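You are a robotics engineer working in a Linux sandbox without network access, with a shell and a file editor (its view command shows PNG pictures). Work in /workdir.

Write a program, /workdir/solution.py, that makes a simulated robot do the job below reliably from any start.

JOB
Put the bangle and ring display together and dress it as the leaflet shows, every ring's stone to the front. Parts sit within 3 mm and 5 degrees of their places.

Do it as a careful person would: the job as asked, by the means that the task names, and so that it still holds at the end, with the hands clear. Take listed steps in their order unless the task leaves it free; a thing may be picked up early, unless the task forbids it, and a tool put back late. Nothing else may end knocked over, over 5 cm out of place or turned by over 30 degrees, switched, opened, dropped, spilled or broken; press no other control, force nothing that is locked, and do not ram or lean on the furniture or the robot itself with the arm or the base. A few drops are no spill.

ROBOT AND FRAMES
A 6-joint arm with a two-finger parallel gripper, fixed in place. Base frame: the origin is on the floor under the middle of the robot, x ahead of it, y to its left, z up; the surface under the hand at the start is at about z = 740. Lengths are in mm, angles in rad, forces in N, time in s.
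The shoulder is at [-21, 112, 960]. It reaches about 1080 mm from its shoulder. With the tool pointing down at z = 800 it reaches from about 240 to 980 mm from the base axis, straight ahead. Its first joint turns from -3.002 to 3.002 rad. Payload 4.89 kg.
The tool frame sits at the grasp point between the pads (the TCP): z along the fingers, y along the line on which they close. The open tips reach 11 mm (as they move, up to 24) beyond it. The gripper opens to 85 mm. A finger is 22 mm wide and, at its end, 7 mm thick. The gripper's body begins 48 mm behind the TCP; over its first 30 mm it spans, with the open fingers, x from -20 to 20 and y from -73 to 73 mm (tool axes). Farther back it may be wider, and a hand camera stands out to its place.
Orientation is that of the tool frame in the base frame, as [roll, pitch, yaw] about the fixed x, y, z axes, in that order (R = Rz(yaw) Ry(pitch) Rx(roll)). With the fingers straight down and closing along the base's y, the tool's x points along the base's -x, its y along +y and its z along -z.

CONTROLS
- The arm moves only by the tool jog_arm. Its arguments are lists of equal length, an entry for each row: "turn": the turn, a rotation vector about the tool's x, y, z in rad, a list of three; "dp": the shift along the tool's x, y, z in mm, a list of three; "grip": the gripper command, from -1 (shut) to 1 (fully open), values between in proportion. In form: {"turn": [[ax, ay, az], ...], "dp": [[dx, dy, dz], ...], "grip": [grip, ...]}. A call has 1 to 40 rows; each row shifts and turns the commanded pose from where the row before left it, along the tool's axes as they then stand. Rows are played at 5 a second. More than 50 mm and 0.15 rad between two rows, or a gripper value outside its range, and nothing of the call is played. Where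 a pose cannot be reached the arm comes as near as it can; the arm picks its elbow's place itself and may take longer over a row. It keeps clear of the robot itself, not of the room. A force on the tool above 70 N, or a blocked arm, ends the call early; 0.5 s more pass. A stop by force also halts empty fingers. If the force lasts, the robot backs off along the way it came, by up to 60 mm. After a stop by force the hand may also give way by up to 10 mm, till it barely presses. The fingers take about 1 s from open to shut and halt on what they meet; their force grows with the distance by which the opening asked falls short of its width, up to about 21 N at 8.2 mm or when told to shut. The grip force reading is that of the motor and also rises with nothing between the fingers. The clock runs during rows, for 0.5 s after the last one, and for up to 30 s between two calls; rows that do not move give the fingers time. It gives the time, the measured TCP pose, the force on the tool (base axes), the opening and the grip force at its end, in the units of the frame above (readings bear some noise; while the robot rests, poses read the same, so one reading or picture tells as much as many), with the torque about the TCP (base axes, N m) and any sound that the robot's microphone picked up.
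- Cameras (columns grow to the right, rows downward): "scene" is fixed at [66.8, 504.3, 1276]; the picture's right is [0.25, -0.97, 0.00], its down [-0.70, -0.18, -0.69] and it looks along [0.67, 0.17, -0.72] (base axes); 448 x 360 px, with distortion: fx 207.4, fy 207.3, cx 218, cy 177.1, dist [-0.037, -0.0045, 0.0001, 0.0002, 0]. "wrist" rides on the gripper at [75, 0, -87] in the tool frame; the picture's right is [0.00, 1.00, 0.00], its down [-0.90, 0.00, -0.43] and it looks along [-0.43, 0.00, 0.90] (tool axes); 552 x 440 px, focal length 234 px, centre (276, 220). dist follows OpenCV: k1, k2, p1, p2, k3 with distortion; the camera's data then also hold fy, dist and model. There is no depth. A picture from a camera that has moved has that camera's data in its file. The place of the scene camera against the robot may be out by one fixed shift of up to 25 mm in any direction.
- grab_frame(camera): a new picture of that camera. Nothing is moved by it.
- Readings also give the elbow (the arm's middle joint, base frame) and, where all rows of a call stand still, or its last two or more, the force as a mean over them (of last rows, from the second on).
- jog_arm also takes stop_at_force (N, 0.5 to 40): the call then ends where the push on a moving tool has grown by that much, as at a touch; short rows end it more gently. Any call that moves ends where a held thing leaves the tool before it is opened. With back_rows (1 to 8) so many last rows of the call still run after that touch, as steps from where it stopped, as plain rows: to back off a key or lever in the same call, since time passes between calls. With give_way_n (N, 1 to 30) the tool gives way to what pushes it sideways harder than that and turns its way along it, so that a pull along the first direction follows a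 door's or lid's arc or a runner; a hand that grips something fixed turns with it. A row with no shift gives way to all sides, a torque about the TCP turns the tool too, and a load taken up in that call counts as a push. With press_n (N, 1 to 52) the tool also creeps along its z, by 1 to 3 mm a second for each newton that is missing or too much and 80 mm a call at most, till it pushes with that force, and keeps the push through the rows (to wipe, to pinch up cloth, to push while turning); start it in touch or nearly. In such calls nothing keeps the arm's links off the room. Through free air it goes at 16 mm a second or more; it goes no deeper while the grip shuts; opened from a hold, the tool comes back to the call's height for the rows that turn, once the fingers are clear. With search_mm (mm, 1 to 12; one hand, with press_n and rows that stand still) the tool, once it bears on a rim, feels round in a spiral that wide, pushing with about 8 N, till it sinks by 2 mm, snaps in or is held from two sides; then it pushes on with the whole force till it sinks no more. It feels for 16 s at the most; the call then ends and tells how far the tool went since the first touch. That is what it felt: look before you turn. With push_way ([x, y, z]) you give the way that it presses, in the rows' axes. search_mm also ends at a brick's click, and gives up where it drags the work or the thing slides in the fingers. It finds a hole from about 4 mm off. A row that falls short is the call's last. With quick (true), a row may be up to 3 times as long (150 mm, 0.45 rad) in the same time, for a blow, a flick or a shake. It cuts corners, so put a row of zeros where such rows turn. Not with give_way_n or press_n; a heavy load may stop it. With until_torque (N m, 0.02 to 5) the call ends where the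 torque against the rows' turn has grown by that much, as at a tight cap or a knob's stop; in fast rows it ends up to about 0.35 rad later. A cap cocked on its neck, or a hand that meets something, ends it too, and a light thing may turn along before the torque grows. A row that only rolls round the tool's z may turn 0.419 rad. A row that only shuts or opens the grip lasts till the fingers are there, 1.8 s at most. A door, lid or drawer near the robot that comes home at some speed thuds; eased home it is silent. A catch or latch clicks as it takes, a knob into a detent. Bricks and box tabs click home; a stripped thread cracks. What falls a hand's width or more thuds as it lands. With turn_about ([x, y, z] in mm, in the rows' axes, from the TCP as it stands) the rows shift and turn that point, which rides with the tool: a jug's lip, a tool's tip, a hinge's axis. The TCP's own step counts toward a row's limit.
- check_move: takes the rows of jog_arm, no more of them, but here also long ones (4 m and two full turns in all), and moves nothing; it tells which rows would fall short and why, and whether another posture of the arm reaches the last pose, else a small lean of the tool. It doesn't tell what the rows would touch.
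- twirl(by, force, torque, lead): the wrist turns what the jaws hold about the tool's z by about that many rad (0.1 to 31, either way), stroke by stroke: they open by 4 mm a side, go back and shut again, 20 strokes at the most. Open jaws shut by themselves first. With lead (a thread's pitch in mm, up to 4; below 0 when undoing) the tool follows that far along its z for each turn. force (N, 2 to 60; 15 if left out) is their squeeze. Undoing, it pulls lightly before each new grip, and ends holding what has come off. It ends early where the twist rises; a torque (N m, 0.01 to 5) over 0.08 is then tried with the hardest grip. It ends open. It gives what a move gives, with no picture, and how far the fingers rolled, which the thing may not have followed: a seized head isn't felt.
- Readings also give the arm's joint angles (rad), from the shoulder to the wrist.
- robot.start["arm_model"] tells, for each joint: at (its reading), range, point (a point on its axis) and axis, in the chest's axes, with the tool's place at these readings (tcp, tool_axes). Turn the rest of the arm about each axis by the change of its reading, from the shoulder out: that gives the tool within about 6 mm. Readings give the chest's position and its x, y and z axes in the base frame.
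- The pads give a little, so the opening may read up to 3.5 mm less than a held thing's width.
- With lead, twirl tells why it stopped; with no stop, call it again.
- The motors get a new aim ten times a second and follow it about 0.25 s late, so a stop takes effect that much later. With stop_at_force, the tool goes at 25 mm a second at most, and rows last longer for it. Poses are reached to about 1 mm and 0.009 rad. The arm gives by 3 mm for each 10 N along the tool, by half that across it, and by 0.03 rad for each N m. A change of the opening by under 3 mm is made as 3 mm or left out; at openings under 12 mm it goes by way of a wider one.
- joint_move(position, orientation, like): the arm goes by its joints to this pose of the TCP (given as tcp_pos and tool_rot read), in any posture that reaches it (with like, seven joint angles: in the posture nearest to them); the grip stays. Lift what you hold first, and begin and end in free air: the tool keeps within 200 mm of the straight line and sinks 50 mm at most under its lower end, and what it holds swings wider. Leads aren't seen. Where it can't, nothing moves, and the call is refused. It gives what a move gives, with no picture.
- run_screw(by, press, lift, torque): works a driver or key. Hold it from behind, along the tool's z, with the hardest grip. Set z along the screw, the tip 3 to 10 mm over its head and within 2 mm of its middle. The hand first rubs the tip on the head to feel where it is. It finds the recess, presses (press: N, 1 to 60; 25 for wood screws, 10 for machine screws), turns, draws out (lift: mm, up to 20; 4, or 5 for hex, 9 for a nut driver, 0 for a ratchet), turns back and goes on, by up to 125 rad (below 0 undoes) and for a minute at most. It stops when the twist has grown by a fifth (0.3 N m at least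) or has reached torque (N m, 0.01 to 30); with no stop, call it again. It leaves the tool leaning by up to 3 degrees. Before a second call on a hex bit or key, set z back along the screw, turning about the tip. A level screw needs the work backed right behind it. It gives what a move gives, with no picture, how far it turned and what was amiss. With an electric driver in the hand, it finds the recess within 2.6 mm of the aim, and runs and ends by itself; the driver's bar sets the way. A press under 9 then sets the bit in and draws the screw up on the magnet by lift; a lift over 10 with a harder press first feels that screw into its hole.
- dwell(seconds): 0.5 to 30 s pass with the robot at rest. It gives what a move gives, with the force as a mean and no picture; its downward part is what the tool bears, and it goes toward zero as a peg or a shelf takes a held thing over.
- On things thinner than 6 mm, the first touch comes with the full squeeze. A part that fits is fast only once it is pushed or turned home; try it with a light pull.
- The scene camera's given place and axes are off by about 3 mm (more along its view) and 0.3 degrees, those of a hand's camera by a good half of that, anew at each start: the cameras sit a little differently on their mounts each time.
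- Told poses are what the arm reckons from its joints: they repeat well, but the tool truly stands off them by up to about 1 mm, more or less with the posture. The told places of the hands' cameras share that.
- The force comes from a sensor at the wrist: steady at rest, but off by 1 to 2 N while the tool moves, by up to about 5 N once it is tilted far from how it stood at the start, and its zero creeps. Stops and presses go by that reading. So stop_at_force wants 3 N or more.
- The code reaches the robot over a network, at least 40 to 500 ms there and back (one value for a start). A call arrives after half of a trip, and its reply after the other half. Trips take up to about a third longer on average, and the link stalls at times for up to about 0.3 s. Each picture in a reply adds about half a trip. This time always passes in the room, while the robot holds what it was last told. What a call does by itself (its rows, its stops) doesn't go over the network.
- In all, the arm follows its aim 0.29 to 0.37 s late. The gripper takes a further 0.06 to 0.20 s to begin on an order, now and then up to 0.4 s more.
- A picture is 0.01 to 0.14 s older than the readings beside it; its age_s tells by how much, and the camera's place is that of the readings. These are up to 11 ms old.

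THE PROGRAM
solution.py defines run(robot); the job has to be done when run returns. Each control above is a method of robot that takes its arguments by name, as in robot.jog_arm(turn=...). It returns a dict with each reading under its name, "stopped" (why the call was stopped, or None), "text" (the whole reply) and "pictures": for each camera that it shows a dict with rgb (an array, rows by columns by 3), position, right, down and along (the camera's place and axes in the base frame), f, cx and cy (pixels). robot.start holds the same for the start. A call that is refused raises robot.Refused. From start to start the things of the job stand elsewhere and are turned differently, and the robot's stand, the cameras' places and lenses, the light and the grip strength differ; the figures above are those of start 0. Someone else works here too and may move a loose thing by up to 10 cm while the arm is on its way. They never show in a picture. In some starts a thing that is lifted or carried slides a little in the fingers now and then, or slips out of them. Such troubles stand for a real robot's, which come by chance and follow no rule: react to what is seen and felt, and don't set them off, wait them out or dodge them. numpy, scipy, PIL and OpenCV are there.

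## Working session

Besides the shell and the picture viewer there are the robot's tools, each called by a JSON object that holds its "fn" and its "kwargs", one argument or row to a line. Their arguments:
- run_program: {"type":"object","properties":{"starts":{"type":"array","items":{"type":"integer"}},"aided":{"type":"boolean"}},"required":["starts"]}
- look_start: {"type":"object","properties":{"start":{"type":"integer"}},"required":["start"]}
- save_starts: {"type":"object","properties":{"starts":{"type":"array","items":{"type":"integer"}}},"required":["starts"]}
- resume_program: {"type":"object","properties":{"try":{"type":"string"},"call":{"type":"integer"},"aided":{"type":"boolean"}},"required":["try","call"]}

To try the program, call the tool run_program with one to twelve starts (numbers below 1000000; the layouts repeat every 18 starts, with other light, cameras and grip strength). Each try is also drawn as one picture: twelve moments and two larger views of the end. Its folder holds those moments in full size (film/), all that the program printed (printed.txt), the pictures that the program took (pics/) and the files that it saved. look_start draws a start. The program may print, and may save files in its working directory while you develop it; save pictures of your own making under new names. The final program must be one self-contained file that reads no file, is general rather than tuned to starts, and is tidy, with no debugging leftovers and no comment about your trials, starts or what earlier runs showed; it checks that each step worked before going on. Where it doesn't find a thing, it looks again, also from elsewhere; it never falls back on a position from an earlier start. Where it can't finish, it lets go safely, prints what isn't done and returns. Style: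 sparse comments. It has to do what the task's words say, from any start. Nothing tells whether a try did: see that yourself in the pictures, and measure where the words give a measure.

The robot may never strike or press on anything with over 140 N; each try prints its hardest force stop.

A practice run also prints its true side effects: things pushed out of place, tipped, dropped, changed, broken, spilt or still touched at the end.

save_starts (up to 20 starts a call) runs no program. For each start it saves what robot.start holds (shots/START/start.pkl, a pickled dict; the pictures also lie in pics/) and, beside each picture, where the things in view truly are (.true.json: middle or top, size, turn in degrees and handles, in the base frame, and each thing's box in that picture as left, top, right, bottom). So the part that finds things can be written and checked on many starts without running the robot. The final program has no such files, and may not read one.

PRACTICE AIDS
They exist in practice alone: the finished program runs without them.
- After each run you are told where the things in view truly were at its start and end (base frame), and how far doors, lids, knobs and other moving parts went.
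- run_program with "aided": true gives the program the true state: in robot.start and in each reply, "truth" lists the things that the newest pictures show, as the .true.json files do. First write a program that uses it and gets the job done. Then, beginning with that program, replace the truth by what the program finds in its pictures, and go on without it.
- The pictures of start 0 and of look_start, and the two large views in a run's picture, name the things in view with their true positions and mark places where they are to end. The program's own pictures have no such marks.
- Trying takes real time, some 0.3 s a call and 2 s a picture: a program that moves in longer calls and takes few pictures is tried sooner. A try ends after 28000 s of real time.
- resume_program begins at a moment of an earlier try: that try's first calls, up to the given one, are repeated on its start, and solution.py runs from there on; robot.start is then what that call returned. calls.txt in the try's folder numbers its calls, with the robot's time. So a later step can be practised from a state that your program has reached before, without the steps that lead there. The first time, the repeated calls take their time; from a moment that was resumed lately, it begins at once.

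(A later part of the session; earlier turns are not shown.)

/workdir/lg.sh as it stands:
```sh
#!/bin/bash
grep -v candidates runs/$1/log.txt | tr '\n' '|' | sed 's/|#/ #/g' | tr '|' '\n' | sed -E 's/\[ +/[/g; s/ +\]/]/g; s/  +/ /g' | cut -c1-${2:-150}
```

```bash
cd /workdir && cat src/g_eyes.py
```

```text
# ---------------------------------------------------------------- looking

# How freely a fit may move a part that sits on the stand, in the board's axes.
PLAY = {'post': (2, 2, 6, 2, 2, 2), 'bar': (2, 2, 6, 2, 2, 2), 'cone': (2, 2, 6, 3, 3, 0),
        'bangle': (8, 0.5, 0.5, 0, 4, 4), 'ring': (0.5, 0.5, 3, 3, 3, 20)}
ASKEW = (8, 8, 8, 10, 10, 10)
PLAY_FROM_ABOVE = dict(PLAY, ring=(2, 2, 0.2, 0.5, 0.5, 20))


class NotFound(Trouble):
    """A part is nowhere to be seen."""


class Eyes:
    """Takes the arm to where it can see, and keeps the room's model true."""

    def __init__(self, robot):
        self.robot = robot
        self.arm = Arm(robot)
        self.room = Room(self.arm.links)
        self.planner = Planner(self.arm, self.room)
        self.grey = table_grey([robot.start['pictures']['wrist']])
        self.fix = np.eye(4)
        self.held = self.hold = self.grasp = self.front = self.chart = self.bare = None
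        self.done = []
        self.leaflet, self.board, self.post, self.bar = (Part(kind) for kind in ('leaflet', 'board', 'post', 'bar'))
        self.bangles = {c: Part('bangle', c) for step in BANGLE_STEPS for c in step}
        self.cones = [Part('cone', size, pin=pin) for pin, size in enumerate(CONE_ROW)]
        self.rings = {c: Part('ring', c, pin=pin) for pin, c in enumerate(RING_ROW)}
        self.kit = [self.post, self.bar, *self.bangles.values(), *self.cones, *self.rings.values()]
        self.room.parts = [self.leaflet, self.board] + self.kit

    def go(self, T):
        """Takes the hand, and what it holds, round everything to the pose T."""
        goal = self.arm.links.inverse(T, 0.0)
        load = None if self.held is None else apply(self.hold, self.held.skin)
        for _ in range(6):
            path = self.room.allows(goal) and Route(self.room, self.arm.q, goal, self.arm.width, load).find()
            if not path:
                if goal is not None:
                    self.room.bar(goal, self.arm.q)
                break
            refused = self.arm.refused(path)
            if refused is None:
                stopped = self.arm.run_path(path, T)
                if not stopped:
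                    return
                if 'left the tool' not in stopped:
                    refused = self.arm.q
                    self.arm.retrace()
                    self.room.bar(refused, self.arm.q)
                raise Trouble(f'the arm was stopped: {stopped}')
            log('BARRED', refused)
            self.room.bar(refused, self.arm.q)
        raise Trouble('there is no free way for the arm')

    def rise(self):
        height = TABLE + 330 - self.arm.T[2, 3]
        if height > 5:
            self.go(self.arm.links.forward(self.room.raised(self.arm.q, height)))

    def load(self):
        return [] if self.held is None else self.held.solids(self.arm.T @ self.hold)

    def develop(self, picture, tool, width):
        view = View(picture, self.grey, tool, width)
        view.camera = view.told @ self.fix
        return view

    def look(self, T=None):
        if T is not None:
            self.go(T)
        return self.develop(self.robot.grab_frame(camera='wrist')['pictures']['wrist'], self.arm.T, self.arm.width)

    def views_of(self, points, span, count, ignore=(), unlike=(), **options):
        """Pictures of the points from count different sides, and unlike the given ones."""
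        views = []
        load = None if self.held is None else apply(self.hold, self.held.skin)
        for _ in range(count):
            for longer in (1.0, 1.25, 1.6, 2.2):
                T = self.planner.viewpoint(points, span * longer, load, ignore, [v.tool for v in (*unlike, *views)], **options)
                if T is not None:
                    views.append(self.look(T).masking(self.load()))
                    break
        return views

    def overhead(self, point, yaws):
        """Pictures from high over a point, or as near to it as the arm goes."""
        base, views = self.arm.links.base, []
        out = (point - base) * (1, 1, 0)
        for yaw in yaws:
            for radius in np.clip(np.linalg.norm(out), 480, 720) - np.array([0, 60, -60, 120]):
                T = flat(*(base + radius * unit(out))[:2], heading(out) + 180 + yaw, 360) @ DOWN
                if self.planner.comfort(T) is not None and min(self.room.gap(T, 85, self.room.solids())) > 15:
                    views.append(self.look(T).masking(self.load()))
                    break
        return views

    # The board, and the stand that grows on it.

    def find_board(self):
        """Finds the board and the leaflet; returns the pictures taken for it."""
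        start, board = self.robot.start['pictures'], self.board
        first = self.develop(start['wrist'], self.arm.T, self.arm.width)
        views = [View(start['scene'], table_grey([start['scene']])), first]
        ahead = self.arm.T[:3, 3] - self.arm.links.base
        self.arm.line(shift(z=max(TABLE + 360 - self.arm.T[2, 3], 0)) @ self.arm.T)
        for swing in (0, 35, -35, 70, -70):
            spots = Chart(views, self.arm.links.base * (1, 1, 0), 1050, 7).spots(board.shape, flat(0, 0, 0), 180, 1)
            if spots and spots[0][0] > 0.3:
                above = self.overhead(spots[0][1][:3, 3], (-135, -45, 45, 135))
                self.grey = table_grey([v.picture for v in above])
                above = [self.develop(v.picture, v.tool, v.width) for v in above]
                T = refine(board.shape, spots[0][1], above, radii=(10, 7, 4, 3, 2))
                if support(board.shape, T, above, slack=2.5)[0] > 0.6:
                    board.T = T
                    self.leaflet.T = find_leaflet(above + [self.develop(first.picture, first.tool, first.width)])
                    return above
            views += self.overhead(self.arm.links.base + apply(spin(Z, swing), ahead), (0, 120))
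        raise Trouble('the board was not found')

    def calibrate(self, views):
        """Finds the camera's true aim from the board and its true place from the pads, and then the board's front."""
        board, others = self.board, self.room.solids((self.board,))

        def there(x):
            return board.T @ nudge(np.array([x[0], x[1], 0, 0, 0, x[2]]))

        x = solve(lambda x: [(v, board.shape, inv(v.told @ nudge(x[3:])) @ there(x)) for v in views],
                  (10, 10, 10, 2.5, 2.5, 2.5, 0.25, 0.25, 0.25), (5, 3, 2, 2), others)
        self.fix, T = nudge(x[3:]), there(x)
        steady = View(dict(views[0].picture, rgb=np.percentile([v.rgb for v in views], 75, axis=0)), self.grey)
        move = solve(lambda move: [(steady, OPEN_PADS, inv(self.arm.mount @ pose(move) @ self.fix))], (2, 2, 2), (5, 3, 2, 2))
        log('calibrate', x, move)
        if np.linalg.norm(move) < 3:
            self.fix = pose(move) @ self.fix
        for view in views:
            view.camera = view.told @ self.fix

        def pins(T):
            tops = np.array([(x, PIN_Y, BOARD_TOP + PIN_HEIGHT - 1) for x in PIN_X if x])
            around = tops[:, None] + circle(9, 0, 8)
            return sum((np.abs(sample(v.rgb, v.project(apply(T, tops)))
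                               - np.median(sample(v.rgb, v.project(apply(T, around))), axis=1)).sum(1)
                        * sample(v.open, v.project(apply(T, tops)))).sum() for v in views)

        board.T = max((T, T @ spin(Z, 180)), key=pins)

    def stand(self, without=None):
        """The board and the parts plugged into it."""
        return [self.board] + [p for p in (self.post, self.bar, *self.cones) if p.mounted and p is not without]

    def joined(self, parts):
        """The parts as one shape in the board's frame."""
        return [moved(s, inv(self.board.T) @ p.T) for p in parts for s in p.shape]

    def move_stand(self, T):
        """Moves the model of the board, and of all that it bears, to the pose T."""
        D = T @ inv(self.board.T)
        self.board.T = T
        for part in self.kit:
            if part.mounted:
                part.T = D @ part.T

    def track(self, seen, share):
        """Lets the model of the stand follow, by this share, the pose in which one view has shown the board."""
        T = blend(self.board.T, seen, share)
        self.move_stand(flat(*T[:2, 3], heading(T[:3, 0])))

    def align(self, view, point, parts, needed):
        """The board's pose as the view shows these parts of the stand near a point; None if they are not surely there."""
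        solids, others = self.joined(parts), self.room.solids(parts) + self.load()
        # Under an uneven load the bar leans a little.
        spread = (2, 2, 1, 0.2, 0.2, 0.3) if self.board in parts else (4, 3, 2, 0.2, 1.2, 0.6)
        seen = refine(solids, self.board.T, [view], spread, pose(point, self.board.T[:3, :3]), (8, 6, 4, 3, 2), others)
        off, share = apply(seen @ inv(self.board.T), point) - point, anchored(solids, seen, [view], others)
        log(' align', round(share, 2), off, np.degrees(rotvec(seen @ inv(self.board.T)))[2:])
        if share < needed or np.linalg.norm(off) > (8 if point[2] > TABLE + BOARD_TOP + POST_BODY else 5):
            return None
        # A shift this large is no error of the view: the stand has been nudged.
        self.track(seen, 0.75 * ramp(np.linalg.norm(off[:2]), 3, 5))
        return seen

    def measure_stand(self, without=None):
        """Measures afresh where the stand is, from high up; tells whether it had moved."""
        board, before = self.board, self.board.T
        shapes = self.joined(self.stand(without)), board.shape
        riders = [board] + [p for p in self.kit if p.mounted]

        def fit(guesses, views):
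            others = self.room.solids(riders)
            fits = [(anchored(solids, T, views, others, 1.8), T) for solids in shapes for guess in guesses
                    for T in [refine(solids, guess, views, radii=(10, 7, 4, 3, 2), others=others)]]
            share, T = max(fits, key=lambda found: found[0])
            log(' stand', np.round([f[0] for f in fits], 2), (T - board.T)[:2, 3], np.degrees(rotvec(T @ inv(board.T)))[2:])
            if share >= 0.5:
                self.move_stand(T)
            return share >= 0.5

        for yaws in ((-45, 135), (45, -135), (0, 180)):
            self.rise()
            views = self.overhead(board.T[:3, 3], yaws)
            spots = Chart(views, board.T[:3, 3], 400, 5).spots(board.shape, flat(0, 0, 0), 180, 2)
            if fit([board.T] + [T if T[:3, 0] @ board.T[:3, 0] > 0 else T @ spin(Z, 180) for _, T in spots], views):
                if near(board, before, 5):
                    self.move_stand(blend(before, board.T, 0.35))
                    return False
                corners = apply(board.T, board.shape[0].corners)
                if fit([board.T], views + self.views_of(corners, 300, 2, riders, tilts=(10, 25, 0, -10))):
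                    return True
        raise Trouble('the board was not found again')

    # The parts.

    @staticmethod
    def lose(part, last):
        part.T, part.mounted, part.last = None, False, last[:3, 3]

    def rate(self, part, guess, views, spread=ON_TABLE, frame=None, radii=(7, 5, 3, 2, 2)):
        """Fits a part near the guess; returns how well the views bear it out, and its pose."""
        others = self.room.solids((part,))
        T = refine(part.shape, guess, views, spread, frame, radii, others)
        if part.kind in ('bangle', 'cone'):
            T = T @ spin(Z, heading(T[:3, :3].T @ guess[:3, 0]))
        share, count = support(part.shape, T, views, others)
        return share * count / (count + 8), T

    def best_fit(self, part, guesses, views, play):
        """The best fit from the most promising of the guesses, as (share, pose)."""
        others = self.room.solids((part,))
        guesses = sorted(guesses, key=lambda T: -support(part.shape, T, views, others, 2.5)[0])[:3]
        return max((self.rate(part, T, views, play, pose(T[:3, 3], self.board.T[:3, :3])) for T in guesses),
                   key=lambda fit: fit[0])

    def sight(self, part, views, needed=0.4, plays=PLAY):
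        """Fits a part to close views of the place where it is thought to be; tells whether it is there."""
        guesses = [part.T]
        if part.kind == 'ring':
            band = part.T
            if not part.mounted:
                bands = [refine(part.shape[:1], pose(p) @ band, views, (30, 30, 0, 0, 0, 0)) for p in (0 * Z, *circle(3.5, 0, 5))]
                band = max(bands, key=lambda T: support(part.shape[:1], T, views)[0])
            guesses = [band @ spin(Z, yaw) for yaw in range(0, 360, 15)]
        elif part.kind == 'bangle' and part.mounted:
            guesses = [pose(x * self.board.T[:3, 0]) @ part.T for x in range(-15, 16, 3)]
        share, T = self.best_fit(part, guesses, views, plays[part.kind] if part.mounted else ON_TABLE)
        log(' sight', part, round(share, 2), (T - part.T)[:3, 3], np.degrees(rotvec(T @ inv(part.T))))
        if share > needed:
            part.T = T
        return share > needed

    def table_chart(self, views, centre, half, cell):
        return Chart(views, centre, half, cell, self.room.solids()[1:], [self.front] + self.room.walls)

    def board_chart(self, views):
        sides = [self.board.T @ spin(Z, yaw) @ shift(self.board.shape[0].half[yaw // 90 % 2]) for yaw in range(0, 360, 90)]
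        return Chart(views, apply(self.board.T, BOARD_TOP * Z), 240, 2.5, self.room.solids((self.board,))[1:], sides)

    def candidates(self, part, chart, count, fallen=False):
        """Places in the chart where a part like this may lie, best first, as (merit, pose)."""
        known, found = self.room.solids((part,)), []
        twins = [p.T for p in self.kit if p.kind == part.kind and p is not part and p.T is not None]
        for rest, yaws in filter(None, (resting(part.kind, part.variant, state) for state in {False, fallen})):
            for score, T in chart.spots(part.shape, shift(z=chart.centre[2]) @ rest, yaws, count):
                if distance(known, apply(T, part.skin)).min() > -4:
                    near = nearest_views(chart.views, T[:3, 3], 5)
                    share, T = self.rate(part, T, near, radii=(4, 3, 2, 2))
                    if all(apart(T, twin) > 18 for twin in twins):
                        found.append((share + score - misfit(part, T, near), T))
        found.sort(key=lambda place: np.linalg.norm(place[1][:3, 3] - chart.centre) / 1500 - place[0])
        log(' candidates', part, [(round(float(m), 2), T[:2, 3].round()) for m, T in found])
        return found

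    def perches(self, part):
        """The places on the stand where a part may have come to rest."""
        if part.kind == 'bangle':
            places = [on_bar(x) for x in range(-126, 127, 4) if abs(x) > 28 and self.bar.mounted]
        elif part.kind == 'ring':
            places = [on_cone(c.pin) @ spin(Z, yaw) for c in self.cones if c.mounted for yaw in range(0, 360, 20)]
        else:
            places = [home(part)] if part is not self.bar or self.post.mounted else []
        return [self.board.T @ T for T in places]

    def confirm(self, part, T, mounted=False):
        """Takes a close look at a likely place; tells whether the part is there."""
        part.T, part.mounted = T, mounted
        points = apply(T, part.skin)
        span = 150 + 0.5 * np.linalg.norm(np.ptp(points, axis=0))
        tilts = (-20, -10, 0, 52) if part.kind == 'cone' else (0, -8, 38, 46, 10, 25, 52)
        views = self.views_of(points, span, 1, (part,), tilts=tilts)
        if not self.sight(part, views, 0.54 if part.kind == 'ring' else 0.48) or misfit(part, part.T, views) > 0.2:
            part.T, part.mounted = None, False
        return part.T is not None

    def examine(self, part, point):
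        """Looks from three sides at a place where the part may lean on something; tells whether it is there."""
        size, others = np.linalg.norm(np.ptp(part.skin, axis=0)), self.room.solids((part,))
        views = self.views_of(point + circle(size / 3, 0, 6), 150 + 0.6 * size, 3, (part,))
        if len(views) > 1:
            share, T = self.best_fit(part, filling(part, views, point, others), views, ASKEW)
            level = (0.52 if part.kind == 'ring' else 0.42) if part.T is None else self.rate(part, part.T, views)[0]
            crossed = [p for p in self.room.parts if p is not part and p.T is not None
                       and distance(p.solids(), apply(T, part.skin)).min() < -5]
            knocked = [p for p in crossed if share > 0.7 and p in self.kit and not p.mounted and p.kind != part.kind]
            log(' examine', part, round(share, 2), round(level, 2), T[:3, 3], T[2, :3], [str(p) for p in crossed])
            on_table = (inv(self.front) @ T)[0, 3] < 12
            if share > level + 0.08 and on_table and crossed == knocked and misfit(part, T, views) < 0.2:
                part.T = max((T @ S for S in lookalikes('bar')), key=lambda T: T[2, 2]) if part is self.bar else T
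                for other in knocked:
                    self.lose(other, other.T)
        return part.T is not None

    def find_mortise(self):
        """Looks at the loose bar from both sides, and rolls its model if the mortise shows as a dark square."""
        bar, views = self.bar, []
        bar.T = max((bar.T @ S for S in lookalikes('bar')), key=lambda T: T[2, 2])
        for side in (bar.T[:3, 1], -bar.T[:3, 1]):
            yaws = heading(side) + np.array([0, 15, -15, 30, -30])
            views += self.views_of(bar.T[None, :3, 3] + side * BLOCK / 2, 190, 1, (bar,), yaws=yaws, tilts=(-22, -30, -12, -2))
        if views and not self.sight(bar, views):
            self.lose(bar, bar.T)
            raise Trouble('the bar is not where it was')
        darks = [(0.3, bar.T)]
        for view, T in itertools.product(views, [bar.T @ spin(X, roll) for roll in (90, 180, 270)]):
            hole, face = (view.project(apply(T, circle(radius, -BLOCK / 2))) for radius in (4, 16))
            if angle(view.camera[:3, 3] - apply(T, -BLOCK / 2 * Z), -T[:3, 2]) < 72 and sample(view.open, hole).min() > 0.9:
                darks.append((np.median(sample(view.light, face)) - np.median(sample(view.light, hole)), T))
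        log(' mortise', [(round(float(dark), 2), round(T[2, 2])) for dark, T in darks[1:]])
        bar.T = max(darks, key=lambda found: found[0])[1]

    def sweeps(self, centre):
        """Pictures of ever more of the table, each lot with the middle and half width of what it shows."""
        yield self.views_of(centre[None], 280, 2, self.kit, tilts=(5, -3, 46, 15, 25)), centre, 260
        yield self.views_of(centre[None], 380, 2, self.kit, tilts=(40, 52, 25)), centre, 400
        middle = self.board.T[:3, 3]
        yield self.views_of(middle[None] + 90 * Z, 300, 3, self.kit, tilts=(25, 10, 40)), middle, 300
        for point in sorted(middle + circle(330, 0, 7), key=lambda p: np.linalg.norm(p - centre)):
            if self.room.stray([point]) < 150:
                yield self.views_of(point[None], 340, 2, self.kit), point, 330

    def find(self, part):
        """Looks for a part: round where it was last seen, on the stand, and then all over the table."""
        log('FIND', part, part.last)
        tried, examined = [], []
        centre = self.board.T[:3, 3] if part.last is None else np.array([*part.last[:2], TABLE])
        for views, centre, half in self.sweeps(centre):
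            charts = self.table_chart(views, centre, half, 2.5), self.board_chart(views)
            likely = [(merit - 0.25, T, False) for chart in charts
                      for merit, T in self.candidates(part, chart, 4, True) if merit > 0.5]
            if views and self.perches(part):
                share, T = self.best_fit(part, self.perches(part), views, PLAY[part.kind])
                likely += [(share, T, True)] if share > 0.35 else []
            for _, T, mounted in sorted(likely, key=lambda place: -place[0])[:3]:
                if sum(apart(T, other) < 12 for other in tried) < 2:
                    tried.append(T)
                    if self.confirm(part, T, mounted):
                        points = apply(part.T, part.skin)
                        if not mounted and distance(self.room.solids((part,)), points + 4 * Z).min() < 3:
                            self.examine(part, points.mean(0))
                        return
            rest, yaws = resting(part.kind, part.variant)
            patches = [spot for chart in charts for spot in chart.spots(part.shape, shift(z=chart.centre[2]) @ rest, yaws, 2)]
            log(' patches', [(round(score, 2), T[:3, 3].round()) for score, T in patches])
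            for score, T in sorted(patches, key=lambda spot: -spot[0])[:2]:
                if score > 0.12 and all(apart(T, other) > 30 for other in examined):
                    examined.append(T)
                    if self.examine(part, T[:3, 3] + 10 * Z):
                        return
        raise NotFound(f'the {part} was not found')

    def recount(self):
        """Looks again at each loose part, in case one has been taken for another or has moved, and finds what is missing."""
        for part in self.kit:
            if part.T is not None and not part.mounted:
                part.last = part.T[:3, 3]
                self.confirm(part, part.T)
        self.find_missing(self.kit)

    def find_missing(self, parts):
        for part in parts:
            if part.T is None:
                with suppress(NotFound):
                    self.find(part)

    def search(self, views):
        """Looks for all parts in the views, large ones first; returns the likely places of each."""
        centre, places = self.board.T[:3, 3], {}
        for part in self.kit:
            part.T = None
        for parts in (self.kit[:-len(self.rings)], self.rings.values()):
            chart = self.table_chart(views, centre, 620, 3)
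            for part in parts:
                places[part] = [place for place in self.candidates(part, chart, 8 if part.kind == 'cone' else 5) if place[0] > 0.4]
                if places[part] and places[part][0][0] > 0.7:
                    part.T = places[part][0][1]
        self.room.mark_ground()
        self.room.walls = find_walls(views, self.room.solids()[1:], centre, self.front, self.arm.links.base) or self.room.walls
        return places

    def survey(self):
        """Finds the table, the board, the leaflet and as many of the parts as can be seen."""
        views, board, base = self.find_board(), self.board, self.arm.links.base
        self.front = find_front([view.masking(self.room.solids()[1:]) for view in views], board.T[:3, 3], base)
        for side in (self.front[:3, 1], -self.front[:3, 1]):
            point = board.T[:3, 3] + 180 * side
            views += self.overhead(point, [heading(side) - heading(point - base)])
        self.search(views)
        views += self.views_of(apply(board.T, board.shape[0].corners), 270, 4, (board,), tilts=(10, 25, 0, -10))
        self.calibrate(views)
        for kinds in (('post', 'bar', 'cone'), ('bangle', 'ring')):
            seen = [p.T[:3, 3] for p in self.kit if p.kind in kinds and p.T is not None]
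            if seen:
                views += self.views_of(np.median(seen, axis=0)[None], 340, 3, self.kit)
        for part, places in self.search(views).items():
            if part.kind == 'ring' or part.T is None:
                any(self.confirm(part, T) for _, T in places)
        self.find_missing(self.kit)
        self.room.mark_ground()
        solids = [s for p in self.kit if p.T is not None for s in p.solids()]
        self.chart = Chart(views, board.T[:3, 3], 620, 5, solids, [self.front] + self.room.walls)
        self.bare = self.chart.bare(solids)
```

```bash
cd /workdir && ./lg.sh 032_start14 170 | grep -v -E "^ sight|^ hold|^ HELD" | cut -c1-170 | tail -60; cat h_full.py; cat h_drop.py; cat h_log.py
```

```text
 align 0.87 [0.87 -0.83 -0.99] [-0.27]
 MISS purple ring [-56.03 -1.67 -6.6] 55.3 147.0
 TRUE purple ring [-95.59 294.32 -72.8] -9.6 180
 take purple ring -60.0 24 23.7
TROUBLE purple ring no grasp suits the purple ring #1366
 align 0.94 [1.3 -0.3 -0.95] [-0.26]
 TRUE purple ring [-95.59 294.32 -72.8] -9.6 180 #1368
 align 0.94 [1.3 -0.3 -0.95] [-0.26]
 align 0.91 [1.24 0.36 -1.14] [-0.3]
 MISS purple ring [-56.24 -1.79 -6.71] 56.7 175.4
 TRUE purple ring [-95.59 294.32 -72.8] -9.6 180
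 take purple ring -60.0 24 23.8
TROUBLE purple ring no grasp suits the purple ring #1370
 align 0.94 [1.36 0.66 -1.14] [-0.32]
 TRUE purple ring [-95.59 294.32 -72.8] -9.6 180 #1372
 align 0.94 [1.36 0.66 -1.14] [-0.32]
 align 0.88 [0.66 -0.8 -0.91] [-0.28]
 MISS purple ring [-56.11 -1.91 -7.35] 56.6 174.4
 TRUE purple ring [-95.59 294.32 -72.8] -9.6 180
 take purple ring -60.0 24 23.7
TROUBLE purple ring no grasp suits the purple ring #1374
 align 0.94 [1.34 0.57 -1.] [-0.32]
 TRUE purple ring [-95.59 294.32 -72.8] -9.6 180 #1376
 align 0.94 [1.34 0.57 -1.] [-0.32]
 align 0.87 [0.64 -0.86 -0.66] [-0.28]
 MISS purple ring [-56.01 -1.87 -7.22] 56.5 168.2
 TRUE purple ring [-95.59 294.32 -72.8] -9.6 180
 take purple ring -60.0 24 23.7
TROUBLE purple ring no grasp suits the purple ring #1378
 align 0.94 [1.38 0.24 -1.17] [-0.32]
 TRUE purple ring [-95.59 294.32 -72.8] -9.6 180 #1380
 align 0.94 [1.38 0.24 -1.17] [-0.32]
 align 0.89 [0.79 -0.9 -0.93] [-0.27]
 TRUE purple ring [-95.59 294.32 -72.8] -9.6 180 #1383 #1385
 stand [0.58 0.58 0.03 0.53 0.37 0.05] [-0.57 1.34] [0.19] #1387
 align 0.94 [1.6 -0.02 -1.15] [-0.37]
 TRUE purple ring [-94.99 294.82 -72.8] -9.6 180 #1389
 align 0.94 [1.6 -0.02 -1.15] [-0.37]
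 align 0.87 [1.05 -1.62 -0.77] [-0.32]
 MISS purple ring [-56.15 -1.83 -6.45] 56.5 166.2
 TRUE purple ring [-94.99 294.82 -72.8] -9.6 180
 take purple ring -60.0 24 23.7
TROUBLE purple ring no grasp suits the purple ring #1391
 align 0.93 [1.74 0.26 -1.] [-0.4]
 MISS purple ring [-56.23 -1.85 -6.34] 53.0 148.3
 TRUE purple ring [-94.99 294.82 -72.8] -9.6 180
 take purple ring -60.0 24 23.8
TROUBLE purple ring no grasp suits the purple ring #1393
 align 0.89 [0.84 -1.61 -0.91] [-0.33]
 MISS purple ring [-56.03 -1.94 -6.58] 55.2 168.8
 TRUE purple ring [-94.99 294.82 -72.8] -9.6 180
 take purple ring -60.0 24 23.7
TROUBLE purple ring no grasp suits the purple ring #1395
 align 0.94 [1.66 -0.08 -1.23] [-0.39]
 MISS purple ring [-56.19 -2. -7.04] 53.1 164.0
 TRUE purple ring [-94.99 294.82 -72.8] -9.6 180
 take purple ring -60.0 24 23.8
TROUBLE purple ring no grasp suits the purple ring
FINAL board [-0.15 -0.52] pop(-0.3 -0.4 0.0 y1 t180) bab(-0.3 -0.4 0.0 y1 t0) gib(0.0 -1.7 -0.5 y2 t90) reb(-10.1 1.7 0.5 y-1 t91) grb(-1.7 -2.8 0.5 y1 t90) blb(-38.3 1.6
cpu 1062

def _body(J):
    try:
        J.build()
        print('done', J.arm.reply['time_s'])
    except (Trouble, J.robot.Refused) as why:
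        print(f'Stopping: {why}.')
        J.give_up()

def run(robot):
    harness(robot, Logged, _body)

import random as _random
class Dropper(Logged):
    """Lets each part slip once, somewhere along a carry."""
    def __init__(self, robot):
        Logged.__init__(self, robot)
        self.rand, self.dropped, self.watch = _random.Random(SEED + int(robot.start['tcp_pos'][0] * 10)), [], None
        arm, plain = self.arm, self.arm.follow
        def follow(poses, **options):
            p = self.held
            if p is not None and p.kind in KINDS and self.dropped.count(p) < TIMES and not (self.watch is p and self.arm.reply['time_s'] < self.safe) and len(poses) > 9 and not options and arm.grip < -0.9:
                self.dropped.append(p); self.watch = p; self.safe = 0
                k = min(self.rand.randrange(2, min(len(poses) - 3, LATEST)), 36); rows = arm.rows(poses[:k + 3])
                rows['grip'][k:] = [min((arm.width + 14) / 42.5 - 1, 1)] * 3
                arm.read(self.robot.jog_arm(**rows)); arm.aim = arm.T; arm.jaws(0)
                log('DROP', p, k, len(poses), poses[k][:3, 3].round(), 'call', self.robot.n)
                return 'the held thing left the tool'
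            return plain(poses, **options)
        arm.follow = follow
    def find(self, part):
        t0 = self.arm.reply['time_s']
        try: Logged.find(self, part)
        finally:
            t = true_of(self.robot.truth, part)
            est = None if part.T is None else apply(part.T, mid(part))
            log('FOUND', part, 'dt', round(self.arm.reply['time_s'] - t0), 'true', t and (t['centre'], t['tilt']), 'est', None if est is None else (est.round(), round(angle(part.T[:3, 2], Z)), part.mounted), 'call', self.robot.n)
    def see_to(self, part, lenience=1.0):
        if part.kind == STOP: raise Trouble('enough')
        if lenience > 1: return True
        try: return Logged.see_to(self, part, lenience)
        except Trouble as why:
            log('FAILED', why, 'call', self.robot.n)
            if part.kind in ('post', 'bar'): raise
            if part.kind == 'cone': self.rings = {c: r for c, r in self.rings.items() if r.pin != part.pin}
            else: self.skip = getattr(self, 'skip', []) + [part]
            return True

def run(robot):
    globals()['print'] = lambda *a: ':' in str(a[0]) and not str(a[0]).startswith(('Trace', 'Stop')) and 'Error' not in str(a[0]) or __import__('builtins').print(*a)
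    harness(robot, Dropper, _body)


import time as _time
np.set_printoptions(suppress=True, linewidth=220, precision=2)
_T0 = _time.process_time()
_LOG = []
def log(*a):
    _LOG.append(' '.join(str(x) for x in a).replace('array', '').replace('np.float64', ''))
def flush_log():
    open('log.txt', 'w').write('\n'.join(_LOG) + f'\ncpu {_time.process_time() - _T0:.0f}\n')

import pickle as _pickle
NAMES={'jade':'green','gilt':'gilt','carnelian':'red','lapis':'blue'}
class Spy:
    """Records the state of the job at each picture."""
    def __init__(self, robot):
        self._r = robot; self.start = robot.start; self.Refused = robot.Refused; self.truth = robot.start.get('truth'); self.n = 0
        self.job = None; self.shots = {}; self.all_truth = {}
    def __getattr__(self, name):
        def call(**k):
            r = getattr(self._r, name)(**k)
            self.n += 1
            if r.get('time_s', 0) > globals().get("CAP", 2300) and not getattr(self.job, 'over', 0): self.job.over = 1; raise RuntimeError('time cap')
            if name == 'grab_frame':
                J = self.job
                self.truth = r.get('truth'); _LOG.append(f'#{self.n}')
                for t in self.truth or []: self.all_truth[t['name']] = t
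                self.shots[self.n] = dict(tool=J.arm.T, width=J.arm.width, fix=J.fix, grey=J.grey, truth=self.truth, hold=J.hold, time=J.arm.reply['time_s'],
                    held=None if J.held is None else J.room.parts.index(J.held), parts=[(p.T, p.mounted) for p in J.room.parts],
                    grasp=None if J.grasp is None else dict(J.grasp.__dict__), grip=J.arm.grip, aim=J.arm.aim, done=[J.kit.index(p) for p in J.done], ground=J.room.ground, front=J.front, walls=J.room.walls)
            elif name == 'check_move': pass
            elif r['stopped'] and 'as much as was asked' not in r['stopped'] and 'it sank' not in r['stopped'] or 'short' in r['text'] or 'reach' in r['text']:
                log('   REPLY', self.n, r['text'][:260].replace('\n', ' | '))
            elif r.get('sound') or 'heard' in r['text'] or 'sound' in r['text']:
                log('   SOUND', r.get('sound'), r['text'][-200:])
            return r
        return call
    def save(self):
        _pickle.dump(self.shots, open('shots.pkl', 'wb'))

def true_of(truth, part):
    name = {'post': 'square post', 'bar': 'bangle bar', 'board': 'display board'}.get(part.kind)
    if part.kind == 'bangle': name = {v: k for k, v in NAMES.items()}[part.variant] + ' bangle'
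    if part.kind == 'cone': name = part.variant + ' ring cone'
    if part.kind == 'ring': name = part.variant + ' enamel ring'
    c = [t for t in truth or [] if t['name'] == name]
    if part.T is not None: c.sort(key=lambda t: np.linalg.norm(np.array(t['centre']) - part.T[:3, 3]))
    return c[0] if c else None

def mid(part):
    return np.array({'cone': (0, 0, CONE_HEIGHTS.get(part.variant, 0) / 2), 'ring': (0, -3.9, 0)}.get(part.kind, (0, 0, 0)), float)

def final(J):
    truth = (J.robot._r.grab_frame(camera='scene').get('truth') or []) + (J.robot.truth or [])
    b = true_of(truth, J.board)
    if not b: return
    B = flat(*b['centre'][:2], b['yaw']); out = []
    for p in J.kit:
        t = true_of(truth, p)
        if t:
            e = apply(inv(B), t['centre']) - apply(home(p), mid(p)); yaw = (t['yaw'] - b['yaw'] + 180) % 360 - 180
            if p.kind != 'ring': yaw = (yaw + 45) % 90 - 45
            out.append('%s(%.1f %.1f %.1f%s t%d)' % (str(p)[:2] + p.kind[0], *e, '' if p.kind == 'cone' else ' y%d' % yaw, t['tilt']))
    log('FINAL board', (inv(B) @ J.board.T)[:2, 3], ' '.join(out))

class Logged(Job):
    def feel_hold(self, view, fresh=False):
        Job.feel_hold(self, view, fresh)
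        p = self.held; p.T = self.arm.T @ self.hold; t = true_of(self.robot.truth, p); p.T = None
        if t: log(' HELD', p, apply(inv(self.arm.T), t['centre']) - apply(self.hold, mid(p)), apply(inv(self.arm.T), t['centre']) - apply(inv(self.grasp.shut), mid(p)), t['tilt'])

    def miss(self, part, views, needed):
        m = Job.miss(self, part, views, needed)
        t = true_of(self.robot.truth, part)
        if t: log(' TRUE', part, apply(inv(self.board.T), t['centre']) - apply(home(part), mid(part)), round((t['yaw'] - heading(self.board.T[:3, 0]) + 180) % 360 - 180, 1), t.get('tilt'))
        return m

def harness(robot, cls, body):
    import traceback
    robot = Spy(robot)
    J = robot.job = cls(robot)
    try:
        body(J)
    except Exception:
        print(traceback.format_exc()[-600:])
    try: final(J)
    except Exception: print(traceback.format_exc()[-300:])
    flush_log(); robot.save()
```

```bash
cd /workdir && cat mkresume.py; cat t_board.py; cat devlib.py; cat ed.py; ./lg.sh 032_start5 170 | grep -E "DROP|FOUND|shove|FAILED|TROUBLE" | cut -c1-160 | head -80
```

```text
"""mkresume.py RUN N 'body': solution.py that resumes at picture call N."""
import sys,pickle,base64,glob,numpy as np
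from util import start
run,n,body=sys.argv[1],int(sys.argv[2]),sys.argv[3]
S=pickle.load(open(f'runs/{run}/shots.pkl','rb')); r=dict(S[n]); r.pop('truth'); r['n']=n
s=int(run.split('start')[1]); r['model']=start(s%18)['arm_model']
def plain(o):
    if isinstance(o,np.ndarray): return o.tolist()
    if isinstance(o,dict): return {k:plain(v) for k,v in o.items()}
    if isinstance(o,(list,tuple)): return [plain(v) for v in o]
    return o.item() if isinstance(o,np.generic) else o
src=''.join(open(f).read() for f in sorted(glob.glob('src/*.py'))+['h_log.py'])
src+=f'''
_R={plain(r)!r}
def run(robot):
    A=lambda v:None if v is None else np.array(v)
    robot.start.setdefault('arm_model',_R['model'])
    def body(J):
        J.robot.n=_R['n']
        for p,(T,m) in zip(J.room.parts,_R['parts']): p.T,p.mounted=A(T),m
        J.fix,J.grey,J.hold=A(_R['fix']),A(_R['grey']),A(_R['hold'])
        J.room.mark_ground()
        J.front=A(_R.get('front',shift(-900).dot(spin(Z,180)))); J.room.walls=[A(w) for w in _R.get('walls',[])]
        if _R.get('ground'): J.room.ground=np.float32(_R['ground'])
        if _R.get('grasp'):
            J.grasp=Grasp(np.eye(4),0,10,0); J.grasp.__dict__.update({{k:A(v) if isinstance(v,list) else v for k,v in _R['grasp'].items()}})
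        if _R['held'] is not None: J.held=J.room.parts[_R['held']]; J.held.T=None; J.arm.grip=-1.0
        J.arm.grip=_R.get('grip',J.arm.grip)
        J.done=[J.kit[i] for i in _R.get('done',[])]
        J.chart=Chart([],J.board.T[:3,3],620,5); J.bare=np.full(J.chart.xy.shape[:2],99,np.float32)
        {body}
    harness(robot,Logged,body)
'''
open('solution.py','w').write(src)
from devlib import *
import sys
from multiprocessing import Pool
import devlib
devlib.log=lambda *a:None
kind=sys.argv[1]
def one(i):
    rnd=np.random.default_rng(i)
    run=['022_start3','025_start7','022_start0','022_start11','022_start9','022_start2'][i%6]
    J,v,r=job_at(run,shots(run)[-1]); B=J.board.T
    for p in J.kit: p.T,p.mounted=B@home(p),True
    J.held=None; J.arm.width=85
    k=rnd.integers(5)
    part=list(J.rings.values())[k] if kind=='ring' else J.cones[k]
    for p in J.kit[J.kit.index(part):]: p.T,p.mounted=None,False
    J.chart=Chart([],B[:3,3],620,5); J.bare=np.full(J.chart.xy.shape[:2],99,np.float32)
    while True:
        rest=resting(part.kind,part.variant,kind=='cone')[0]
        T=B@shift(rnd.uniform(-140,140),rnd.uniform(-75,75),30)@spin(Z,rnd.uniform(0,360))@rest
        if distance(J.room.solids(),apply(T,part.skin)+2*Z).min()>0.5: break
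    part.T=T; t=time.time(); out=[]
    for it in range(5):
        spots=J.free_spots(part,kind=='cone')[:16]
        plan=J.planner.transfer(part,'move',spots,[30*Z],[])
        if plan: out.append('G'); break
        box=[]; J.planner.best_stroke=lambda *a:box.append(Planner.best_stroke(J.planner,*a)); J.drag(part); s=box[0]
        if not s: out.append('stuck'); break
        d=(s[2]-s[1])[:3,3]; part.T=pose(d)@part.T; out.append((B[:3,:3].T@d)[:2].round().astype(int).tolist())
        e=(inv(B)@part.T)[:2,3]
        if abs(e[0])>150 or abs(e[1])>85: out.append('off'); break
    return str(part),(inv(B)@T)[:2,3].round(),out,round(time.time()-t)
with Pool(os.cpu_count()) as P: R=P.map(one,range(int(sys.argv[2])))
print(sum(r[2]==['G'] for r in R),'direct of',len(R))
for r in R:
    if r[2]!=['G']: print(*r)
from util import *
import glob,re,os,time
for f in sorted(glob.glob('/workdir/src/*.py')): exec(compile(open(f).read(),f,'exec'))
NAMES={'jade':'green','gilt':'gilt','carnelian':'red','lapis':'blue'}
def true_part(t):
    n=t['name'];c=t['centre'];y=t['yaw']
    if n=='display board': return Part('board',None,flat(c[0],c[1],y))
    if n=='square post': return Part('post',None,flat(c[0],c[1],y,14)@spin(X,90))
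    if n=='bangle bar': return Part('bar',None,flat(c[0],c[1],y,23))
    if n.endswith(' bangle'): return Part('bangle',NAMES[n.split()[0]],flat(c[0],c[1],y,7.5))
    if n.endswith('cone'): return Part('cone',n.split()[0],flat(c[0],c[1],y))
    if n.endswith('enamel ring'): return Part('ring',n.split()[0],flat(c[0],c[1],y,4.5)@shift(y=3.9))
def true_parts(s): return [p for p in map(true_part,truth(s%18)) if p]
def pics(run,cam='wrist'): return [load(f) for f in sorted(glob.glob(f'/workdir/runs/{run}/pics/*{cam}.png'))]
MOUNT=pose((75,0,-87),Rotation.from_matrix(np.array([[0,1,0],[-0.9026,0,-0.4305],[-0.4305,0,0.9026]]).T).as_matrix())
def views_of(ps,width=85,grey=None,mount=None):
    grey=table_grey(ps[:5]) if grey is None else grey
    out=[]
    for p in ps:
        C=pose(p['position'],Rotation.from_matrix(np.array([p['right'],p['down'],p['along']]).T).as_matrix())
        out.append(View(p,grey,C@inv(MOUNT if mount is None else mount),width))
    return out
def mount_of(s):
    d=start(s);p=d['pictures']['wrist']
    return inv(pose(d['tcp_pos'],Rotation.from_euler('xyz',d['tool_rot']).as_matrix()))@pose(p['position'],Rotation.from_matrix(np.array([p['right'],p['down'],p['along']]).T).as_matrix())
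def draw(view,items,k=3,others=(),masked=True):
    im=cv2.resize(view.rgb[:,:,::-1].astype(np.uint8),None,fx=k,fy=k,interpolation=cv2.INTER_CUBIC)
    for solids,T in items:
        C=inv(view.camera)@T
        for s,P,N in outline(view,solids,C,others):
            uv=view.pixels(apply(C,P)); o,w=edges(view,s.colour,uv,N,2)
            for q,oo,ww in zip(uv,o,w):
                cv2.circle(im,tuple(np.round((q+.5)*k-.5).astype(int).tolist()),1,(0,255,0) if ww>.4 and abs(oo)<1.2 else (0,0,255),-1 if k>2 else 0)
    return im
def log(*a): print(*a)
def montage(run,idx=None,cols=5,f=.6,out='v/m.png'):
    fs=sorted(glob.glob(f'/workdir/runs/{run}/pics/*wrist.png'))
    fs=fs if idx is None else [fs[i] for i in idx]
    t=[]
    for x in fs:
        im=cv2.resize(cv2.imread(x),None,fx=f,fy=f,interpolation=cv2.INTER_AREA if f<1 else cv2.INTER_CUBIC); cv2.putText(im,os.path.basename(x)[:-10],(3,14),0,.5,(0,255,255),1); t.append(im)
    while len(t)%cols: t.append(t[0]*0)
    cv2.imwrite('/workdir/'+out,np.vstack([np.hstack(t[i:i+cols]) for i in range(0,len(t),cols)]))
def replay(run):
    s=int(run.split('start')[1]); ps=pics(run); grey=table_grey(ps[1:5]); V=views_of(ps,85,grey,mount_of(s%18) if s<18 else None)
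    parts=true_parts(s); b=parts[0]
    mv=lambda x:b.T@nudge(np.array([x[0],x[1],0,0,0,x[2]]))
    x=solve(lambda x:[(v,b.shape,inv(v.told@nudge(x[3:]))@mv(x)) for v in V[1:9]],(10,10,10,2.5,2.5,2.5,.25,.25,.25),(5,3,2,2),[q for p in parts[1:] for q in p.solids()])
    for v in V: v.camera=v.told@nudge(x[3:])
    b.T=mv(x)
    return V,parts
def crop(v,P,r,k,items=None,others=()):
    uv=v.project(P[None])[0]; im=draw(v,items or [],k,others); im=cv2.copyMakeBorder(im,r*k,r*k,r*k,r*k,0)
    x,y=(uv*k).astype(int)+r*k
    return im[y-r*k:y+r*k,x-r*k:x+r*k]
def sheet(tiles,cols,size=None,out='v/m.png'):
    if size: tiles=[cv2.resize(t,(size,size),interpolation=cv2.INTER_AREA) for t in tiles]
    tiles=list(tiles)
    while len(tiles)%cols: tiles.append(tiles[0]*0)
    cv2.imwrite('/workdir/'+out,np.vstack([np.hstack(tiles[i:i+cols]) for i in range(0,len(tiles),cols)]))
import pickle
def shot(run,n,_c={}):
    """The view at call n with the job's state: (view, parts, record)."""
    if run not in _c: _c[run]=pickle.load(open(f'/workdir/runs/{run}/shots.pkl','rb'))
    r=_c[run][n]; p=load(sorted(glob.glob(f'/workdir/runs/{run}/pics/*_wrist.png'),key=lambda f:int(os.path.basename(f).split('_')[0]))[1+sorted(_c[run]).index(n)])
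    last=_c[run][max(_c[run])]
    v=View(p,last['grey'],r['tool'],r['width']); v.camera=v.told@last['fix']
    parts=[Part(k) for k in ('leaflet','board','post','bar')]+[Part('bangle',c) for s in BANGLE_STEPS for c in s]+[Part('cone',s,pin=i) for i,s in enumerate(CONE_ROW)]+[Part('ring',c,pin=i) for i,c in enumerate(RING_ROW)]
    for q,(T,m) in zip(parts,r['parts']): q.T,q.mounted=T,m
    if r['held'] is not None: parts[r['held']].T=r['tool']@r['hold']
    return v,parts,r
def shots(run): return sorted(pickle.load(open(f'/workdir/runs/{run}/shots.pkl','rb')))
def overlay(run,n,k=2,only=None):
    v,ps,r=shot(run,n); ps=[p for p in ps[1:] if p.T is not None]
    im=cv2.resize(v.rgb[:,:,::-1].astype(np.uint8),None,fx=k,fy=k,interpolation=cv2.INTER_CUBIC)
    for p in ps:
        C=inv(v.camera)@p.T
        for s,P,N in outline(v,p.shape,C,[x for q in ps if q is not p for x in q.solids()]):
            uv=v.pixels(apply(C,P)); o,w=edges(v,s.colour,uv,N,2)
            for q,oo,ww in zip(uv,o,w): cv2.circle(im,tuple(np.round((q+.5)*k-.5).astype(int).tolist()),1,(0,255,0) if ww>.4 and abs(oo)<1.2 else (0,0,255),-1 if k>2 else 0)
    cv2.putText(im,str(n),(5,20),0,.7,(0,255,255),2)
    return im
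def grid(ims,cols,w=None,out='v/m.png'):
    if w: ims=[cv2.resize(i,(w,int(i.shape[0]*w/i.shape[1])),interpolation=cv2.INTER_AREA) for i in ims]
    sheet(ims,cols,None,out)
class _Fake:
    Refused=ValueError
    def __init__(s,n): s.start=start(n%18)
def job_at(run,n):
    """A Job with the state at picture n (no robot)."""
    v,parts,r=shot(run,n); k=int(run.split('start')[1]); J=Job(_Fake(k))
    for p,q in zip(J.room.parts,parts): p.T,p.mounted=q.T,q.mounted
    J.room.ground=r['ground']; J.room.walls=r.get('walls') or pickle.load(open('walls.pkl','rb')).get(k%18,[]); J.front=r.get('front',shift(-900)@spin(Z,180)); J.fix=r['fix']; J.grey=r['grey']
    J.arm.T=J.arm.aim=r['tool']; J.arm.q=J.arm.links.inverse(r['tool'],0); J.arm.width=r['width']
    if r['held'] is not None:
        J.held=J.room.parts[r['held']]; J.held.T=None; J.hold=r['hold']; J.grasp=Grasp.__new__(Grasp); J.grasp.__dict__.update(r['grasp'])
    return J,v,r
def path(f): return '/workdir/'+f if '.' in f else '/workdir/src/'+f+'.py'
def sub(f,a,b):
    f=path(f); s=open(f).read(); assert s.count(a)==1,(f,a,s.count(a)); open(f,'w').write(s.replace(a,b))
def swap(f,a,b,new):
    """replaces the text from a up to (not including) b"""
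    f=path(f); s=open(f).read(); i=s.index(a); j=s.index(b,i+1) if b else len(s); open(f,'w').write(s[:i]+new+s[j:])
DROP post 12 35 [199. 633. 914.] call 56
TROUBLE post the arm was stopped: the held thing left the tool #60
FOUND post dt 12 true ([216.0, 647.0, 754.0], 90) est (([217., 646., 754.]), 90, False) call 66
DROP bar 2 25 [471. 691. 820.] call 101
TROUBLE bar the arm was stopped: the held thing left the tool #105
FOUND bar dt 11 true ([471.0, 693.0, 763.0], 0) est (([471., 693., 763.]), 0, False) call 111 #113 #115
DROP gilt bangle 17 36 [330. 489. 1021.] call 150
TROUBLE gilt bangle the arm was stopped: the held thing left the tool #154
FOUND gilt bangle dt 16 true ([291.0, 550.0, 777.0], 0) est (([291., 549., 778.]), 0, False) call 160
TROUBLE gilt bangle no grasp suits the gilt bangle
FOUND gilt bangle dt 24 true ([291.0, 550.0, 777.0], 0) est (([291., 550., 778.]), 0, False) call 166
TROUBLE gilt bangle no grasp suits the gilt bangle
 shove gilt bangle 154.42696814389583 [92.59 198.94 -13.94 -12.56] [-3.62 79.92 0.]
FOUND gilt bangle dt 22 true ([291.0, 550.0, 777.0], 0) est (([291., 549., 778.]), 0, False) call 180
TROUBLE gilt bangle no grasp suits the gilt bangle
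 shove gilt bangle 156.6086954934878 [94.18 368.81 -5.62 -15.33] [-5.83 79.79 0.]
FOUND gilt bangle dt 15 true ([291.0, 550.0, 777.0], 0) est (([291., 550., 778.]), 0, False) call 193
TROUBLE gilt bangle no grasp suits the gilt bangle
 shove gilt bangle 154.97514102661913 [92.82 115.27 -38. 19.97] [-3.93 79.9 0.]
FOUND gilt bangle dt 23 true ([291.0, 550.0, 777.0], 0) est (([291., 549., 778.]), 0, False) call 207
TROUBLE gilt bangle no grasp suits the gilt bangle
 shove gilt bangle 153.83507303320698 [93.43 177.48 -22.58 -14.67] [-4.79 79.86 0.]
FOUND gilt bangle dt 23 true ([291.0, 550.0, 777.0], 0) est (([292., 549., 778.]), 0, False) call 221
TROUBLE gilt bangle no grasp suits the gilt bangle
 shove gilt bangle 155.71578436645376 [93.89 352.41 -17.59 -9.84] [-5.42 79.82 0.]
FOUND gilt bangle dt 15 true ([291.0, 550.0, 777.0], 0) est (([291., 550., 778.]), 0, False) call 234
TROUBLE gilt bangle no grasp suits the gilt bangle
 shove gilt bangle 155.52410397838992 [92.91 349.29 -42.68 -1.96] [-4.07 79.9 0.]
FOUND gilt bangle dt 16 true ([291.0, 550.0, 777.0], 0) est (([291., 550., 778.]), 0, False) call 247
TROUBLE gilt bangle no grasp suits the gilt bangle
 shove gilt bangle 157.40981868323095 [93.3 188.31 -11.12 -12.05] [-4.61 79.87 0.]
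FOUND gilt bangle dt 22 true ([291.0, 550.0, 777.0], 0) est (([291., 549., 778.]), 0, False) call 261
TROUBLE gilt bangle no grasp suits the gilt bangle
 shove gilt bangle 155.77445866605333 [94.5 329.96 -37.05 2.22] [-6.28 79.75 0.]
FOUND gilt bangle dt 16 true ([291.0, 550.0, 777.0], 0) est (([291., 550., 778.]), 0, False) call 274
TROUBLE gilt bangle no grasp suits the gilt bangle
 shove gilt bangle 156.04811118568603 [92.98 143.06 -31.08 0.11] [-4.15 79.89 0.]
FAILED the gilt bangle could not be put in its place call 281
DROP red bangle 17 30 [537. 537. 981.] call 294
TROUBLE red bangle the arm was stopped: the held thing left the tool #298
FOUND red bangle dt 12 true ([515.0, 443.0, 747.0], 0) est (([514., 443., 748.]), 0, False) call 304
DROP green bangle 7 50 [659. 454. 1046.] call 378
TROUBLE green bangle the arm was stopped: the held thing left the tool #382
FOUND green bangle dt 11 true ([661.0, 456.0, 747.0], 0) est (([660., 455., 748.]), 0, False) call 388
DROP blue bangle 2 56 [549. 394. 810.] call 446
TROUBLE blue bangle the arm was stopped: the held thing left the tool #450
FOUND blue bangle dt 11 true ([553.0, 384.0, 747.0], 0) est (([553., 385., 748.]), 0, False) call 456
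DROP short cone 8 32 [196. 521. 1030.] call 551
TROUBLE short cone the arm was stopped: the held thing left the tool #555
FOUND short cone dt 37 true ([231.0, 548.0, 756.0], 88) est (([231., 547., 757.]), 83, False) call 571
 shove short cone 28.462924413557076 [133.52 40.33 -19.65 -3.5] [-55.09 58.01 0.]
FOUND short cone dt 285 true ([72.0, 477.0, 766.0], 0) est None call 681
TROUBLE short cone the short cone was not found #683
FOUND gilt bangle dt 16 true ([291.0, 550.0, 777.0], 0) est (([292., 549., 778.]), 0, False) call 707
FOUND short cone dt 236 true ([72.0, 477.0, 766.0], 0) est None call 799
FOUND short cone dt 271 true ([72.0, 477.0, 766.0], 0) est None call 899
TROUBLE short cone the short cone was not found #902
FOUND short cone dt 245 true ([72.0, 477.0, 766.0], 0) est None call 1014
FOUND short cone dt 265 true ([72.0, 477.0, 766.0], 0) est None call 1116
TROUBLE short cone the short cone was not found
FAILED the short cone could not be put in its place call 1116
DROP medium cone 10 33 [271. 546. 1029.] call 1128
TROUBLE medium cone the arm was stopped: the held thing left the tool #1132
FOUND medium cone dt 33 true ([145.0, 577.0, 750.0], 103) est (([145., 576., 748.]), 101, False) call 1144
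FOUND medium cone dt 11 true ([209.0, 654.0, 750.0], 103) est (([209., 654., 751.]), 104, False) call 1167
FOUND medium cone dt 12 true ([212.0, 663.0, 774.0], 0) est (([214., 661., 774.]), 0, False) call 1190
TROUBLE medium cone the arm was stopped: stopped in row 11: the held thing left the tool; the commanded pose is now the measured one #1205
FOUND medium cone dt 12 true ([235.0, 722.0, 750.0], 103) est (([235., 721., 751.]), 104, False) call 1211
FOUND medium cone dt 12 true ([201.0, 630.0, 750.0], 103) est (([201., 628., 751.]), 104, False) call 1234
FOUND medium cone dt 13 true ([182.0, 663.0, 774.0], 0) est (([183., 662., 774.]), 0, False) call 1257
DROP tall cone 8 50 [59. 673. 1028.] call 1291
TROUBLE tall cone the arm was stopped: the held thing left the tool #1295
FOUND tall cone dt 12 true ([21.0, 727.0, 750.0], 100) est (([21., 725., 751.]), 100, False) call 1301
FOUND tall cone dt 13 true ([152.0, 634.0, 782.0], 0) est (([152., 632., 782.]), 0, False) call 1324
DROP medium cone 8 40 [115. 550. 1028.] call 1359
TROUBLE medium cone the arm was stopped: the held thing left the tool #1363
FOUND medium cone dt 34 true ([97.0, 497.0, 750.0], 103) est (([96., 497., 751.]), 104, False) call 1376
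FOUND medium cone dt 11 true ([74.0, 646.0, 750.0], 103) est (([74., 644., 751.]), 104, False) call 1399
FOUND medium cone dt 13 true ([152.0, 603.0, 774.0], 0) est (([154., 602., 774.]), 0, False) call 1422
DROP short cone 14 41 [144. 523. 1027.] call 1458
```

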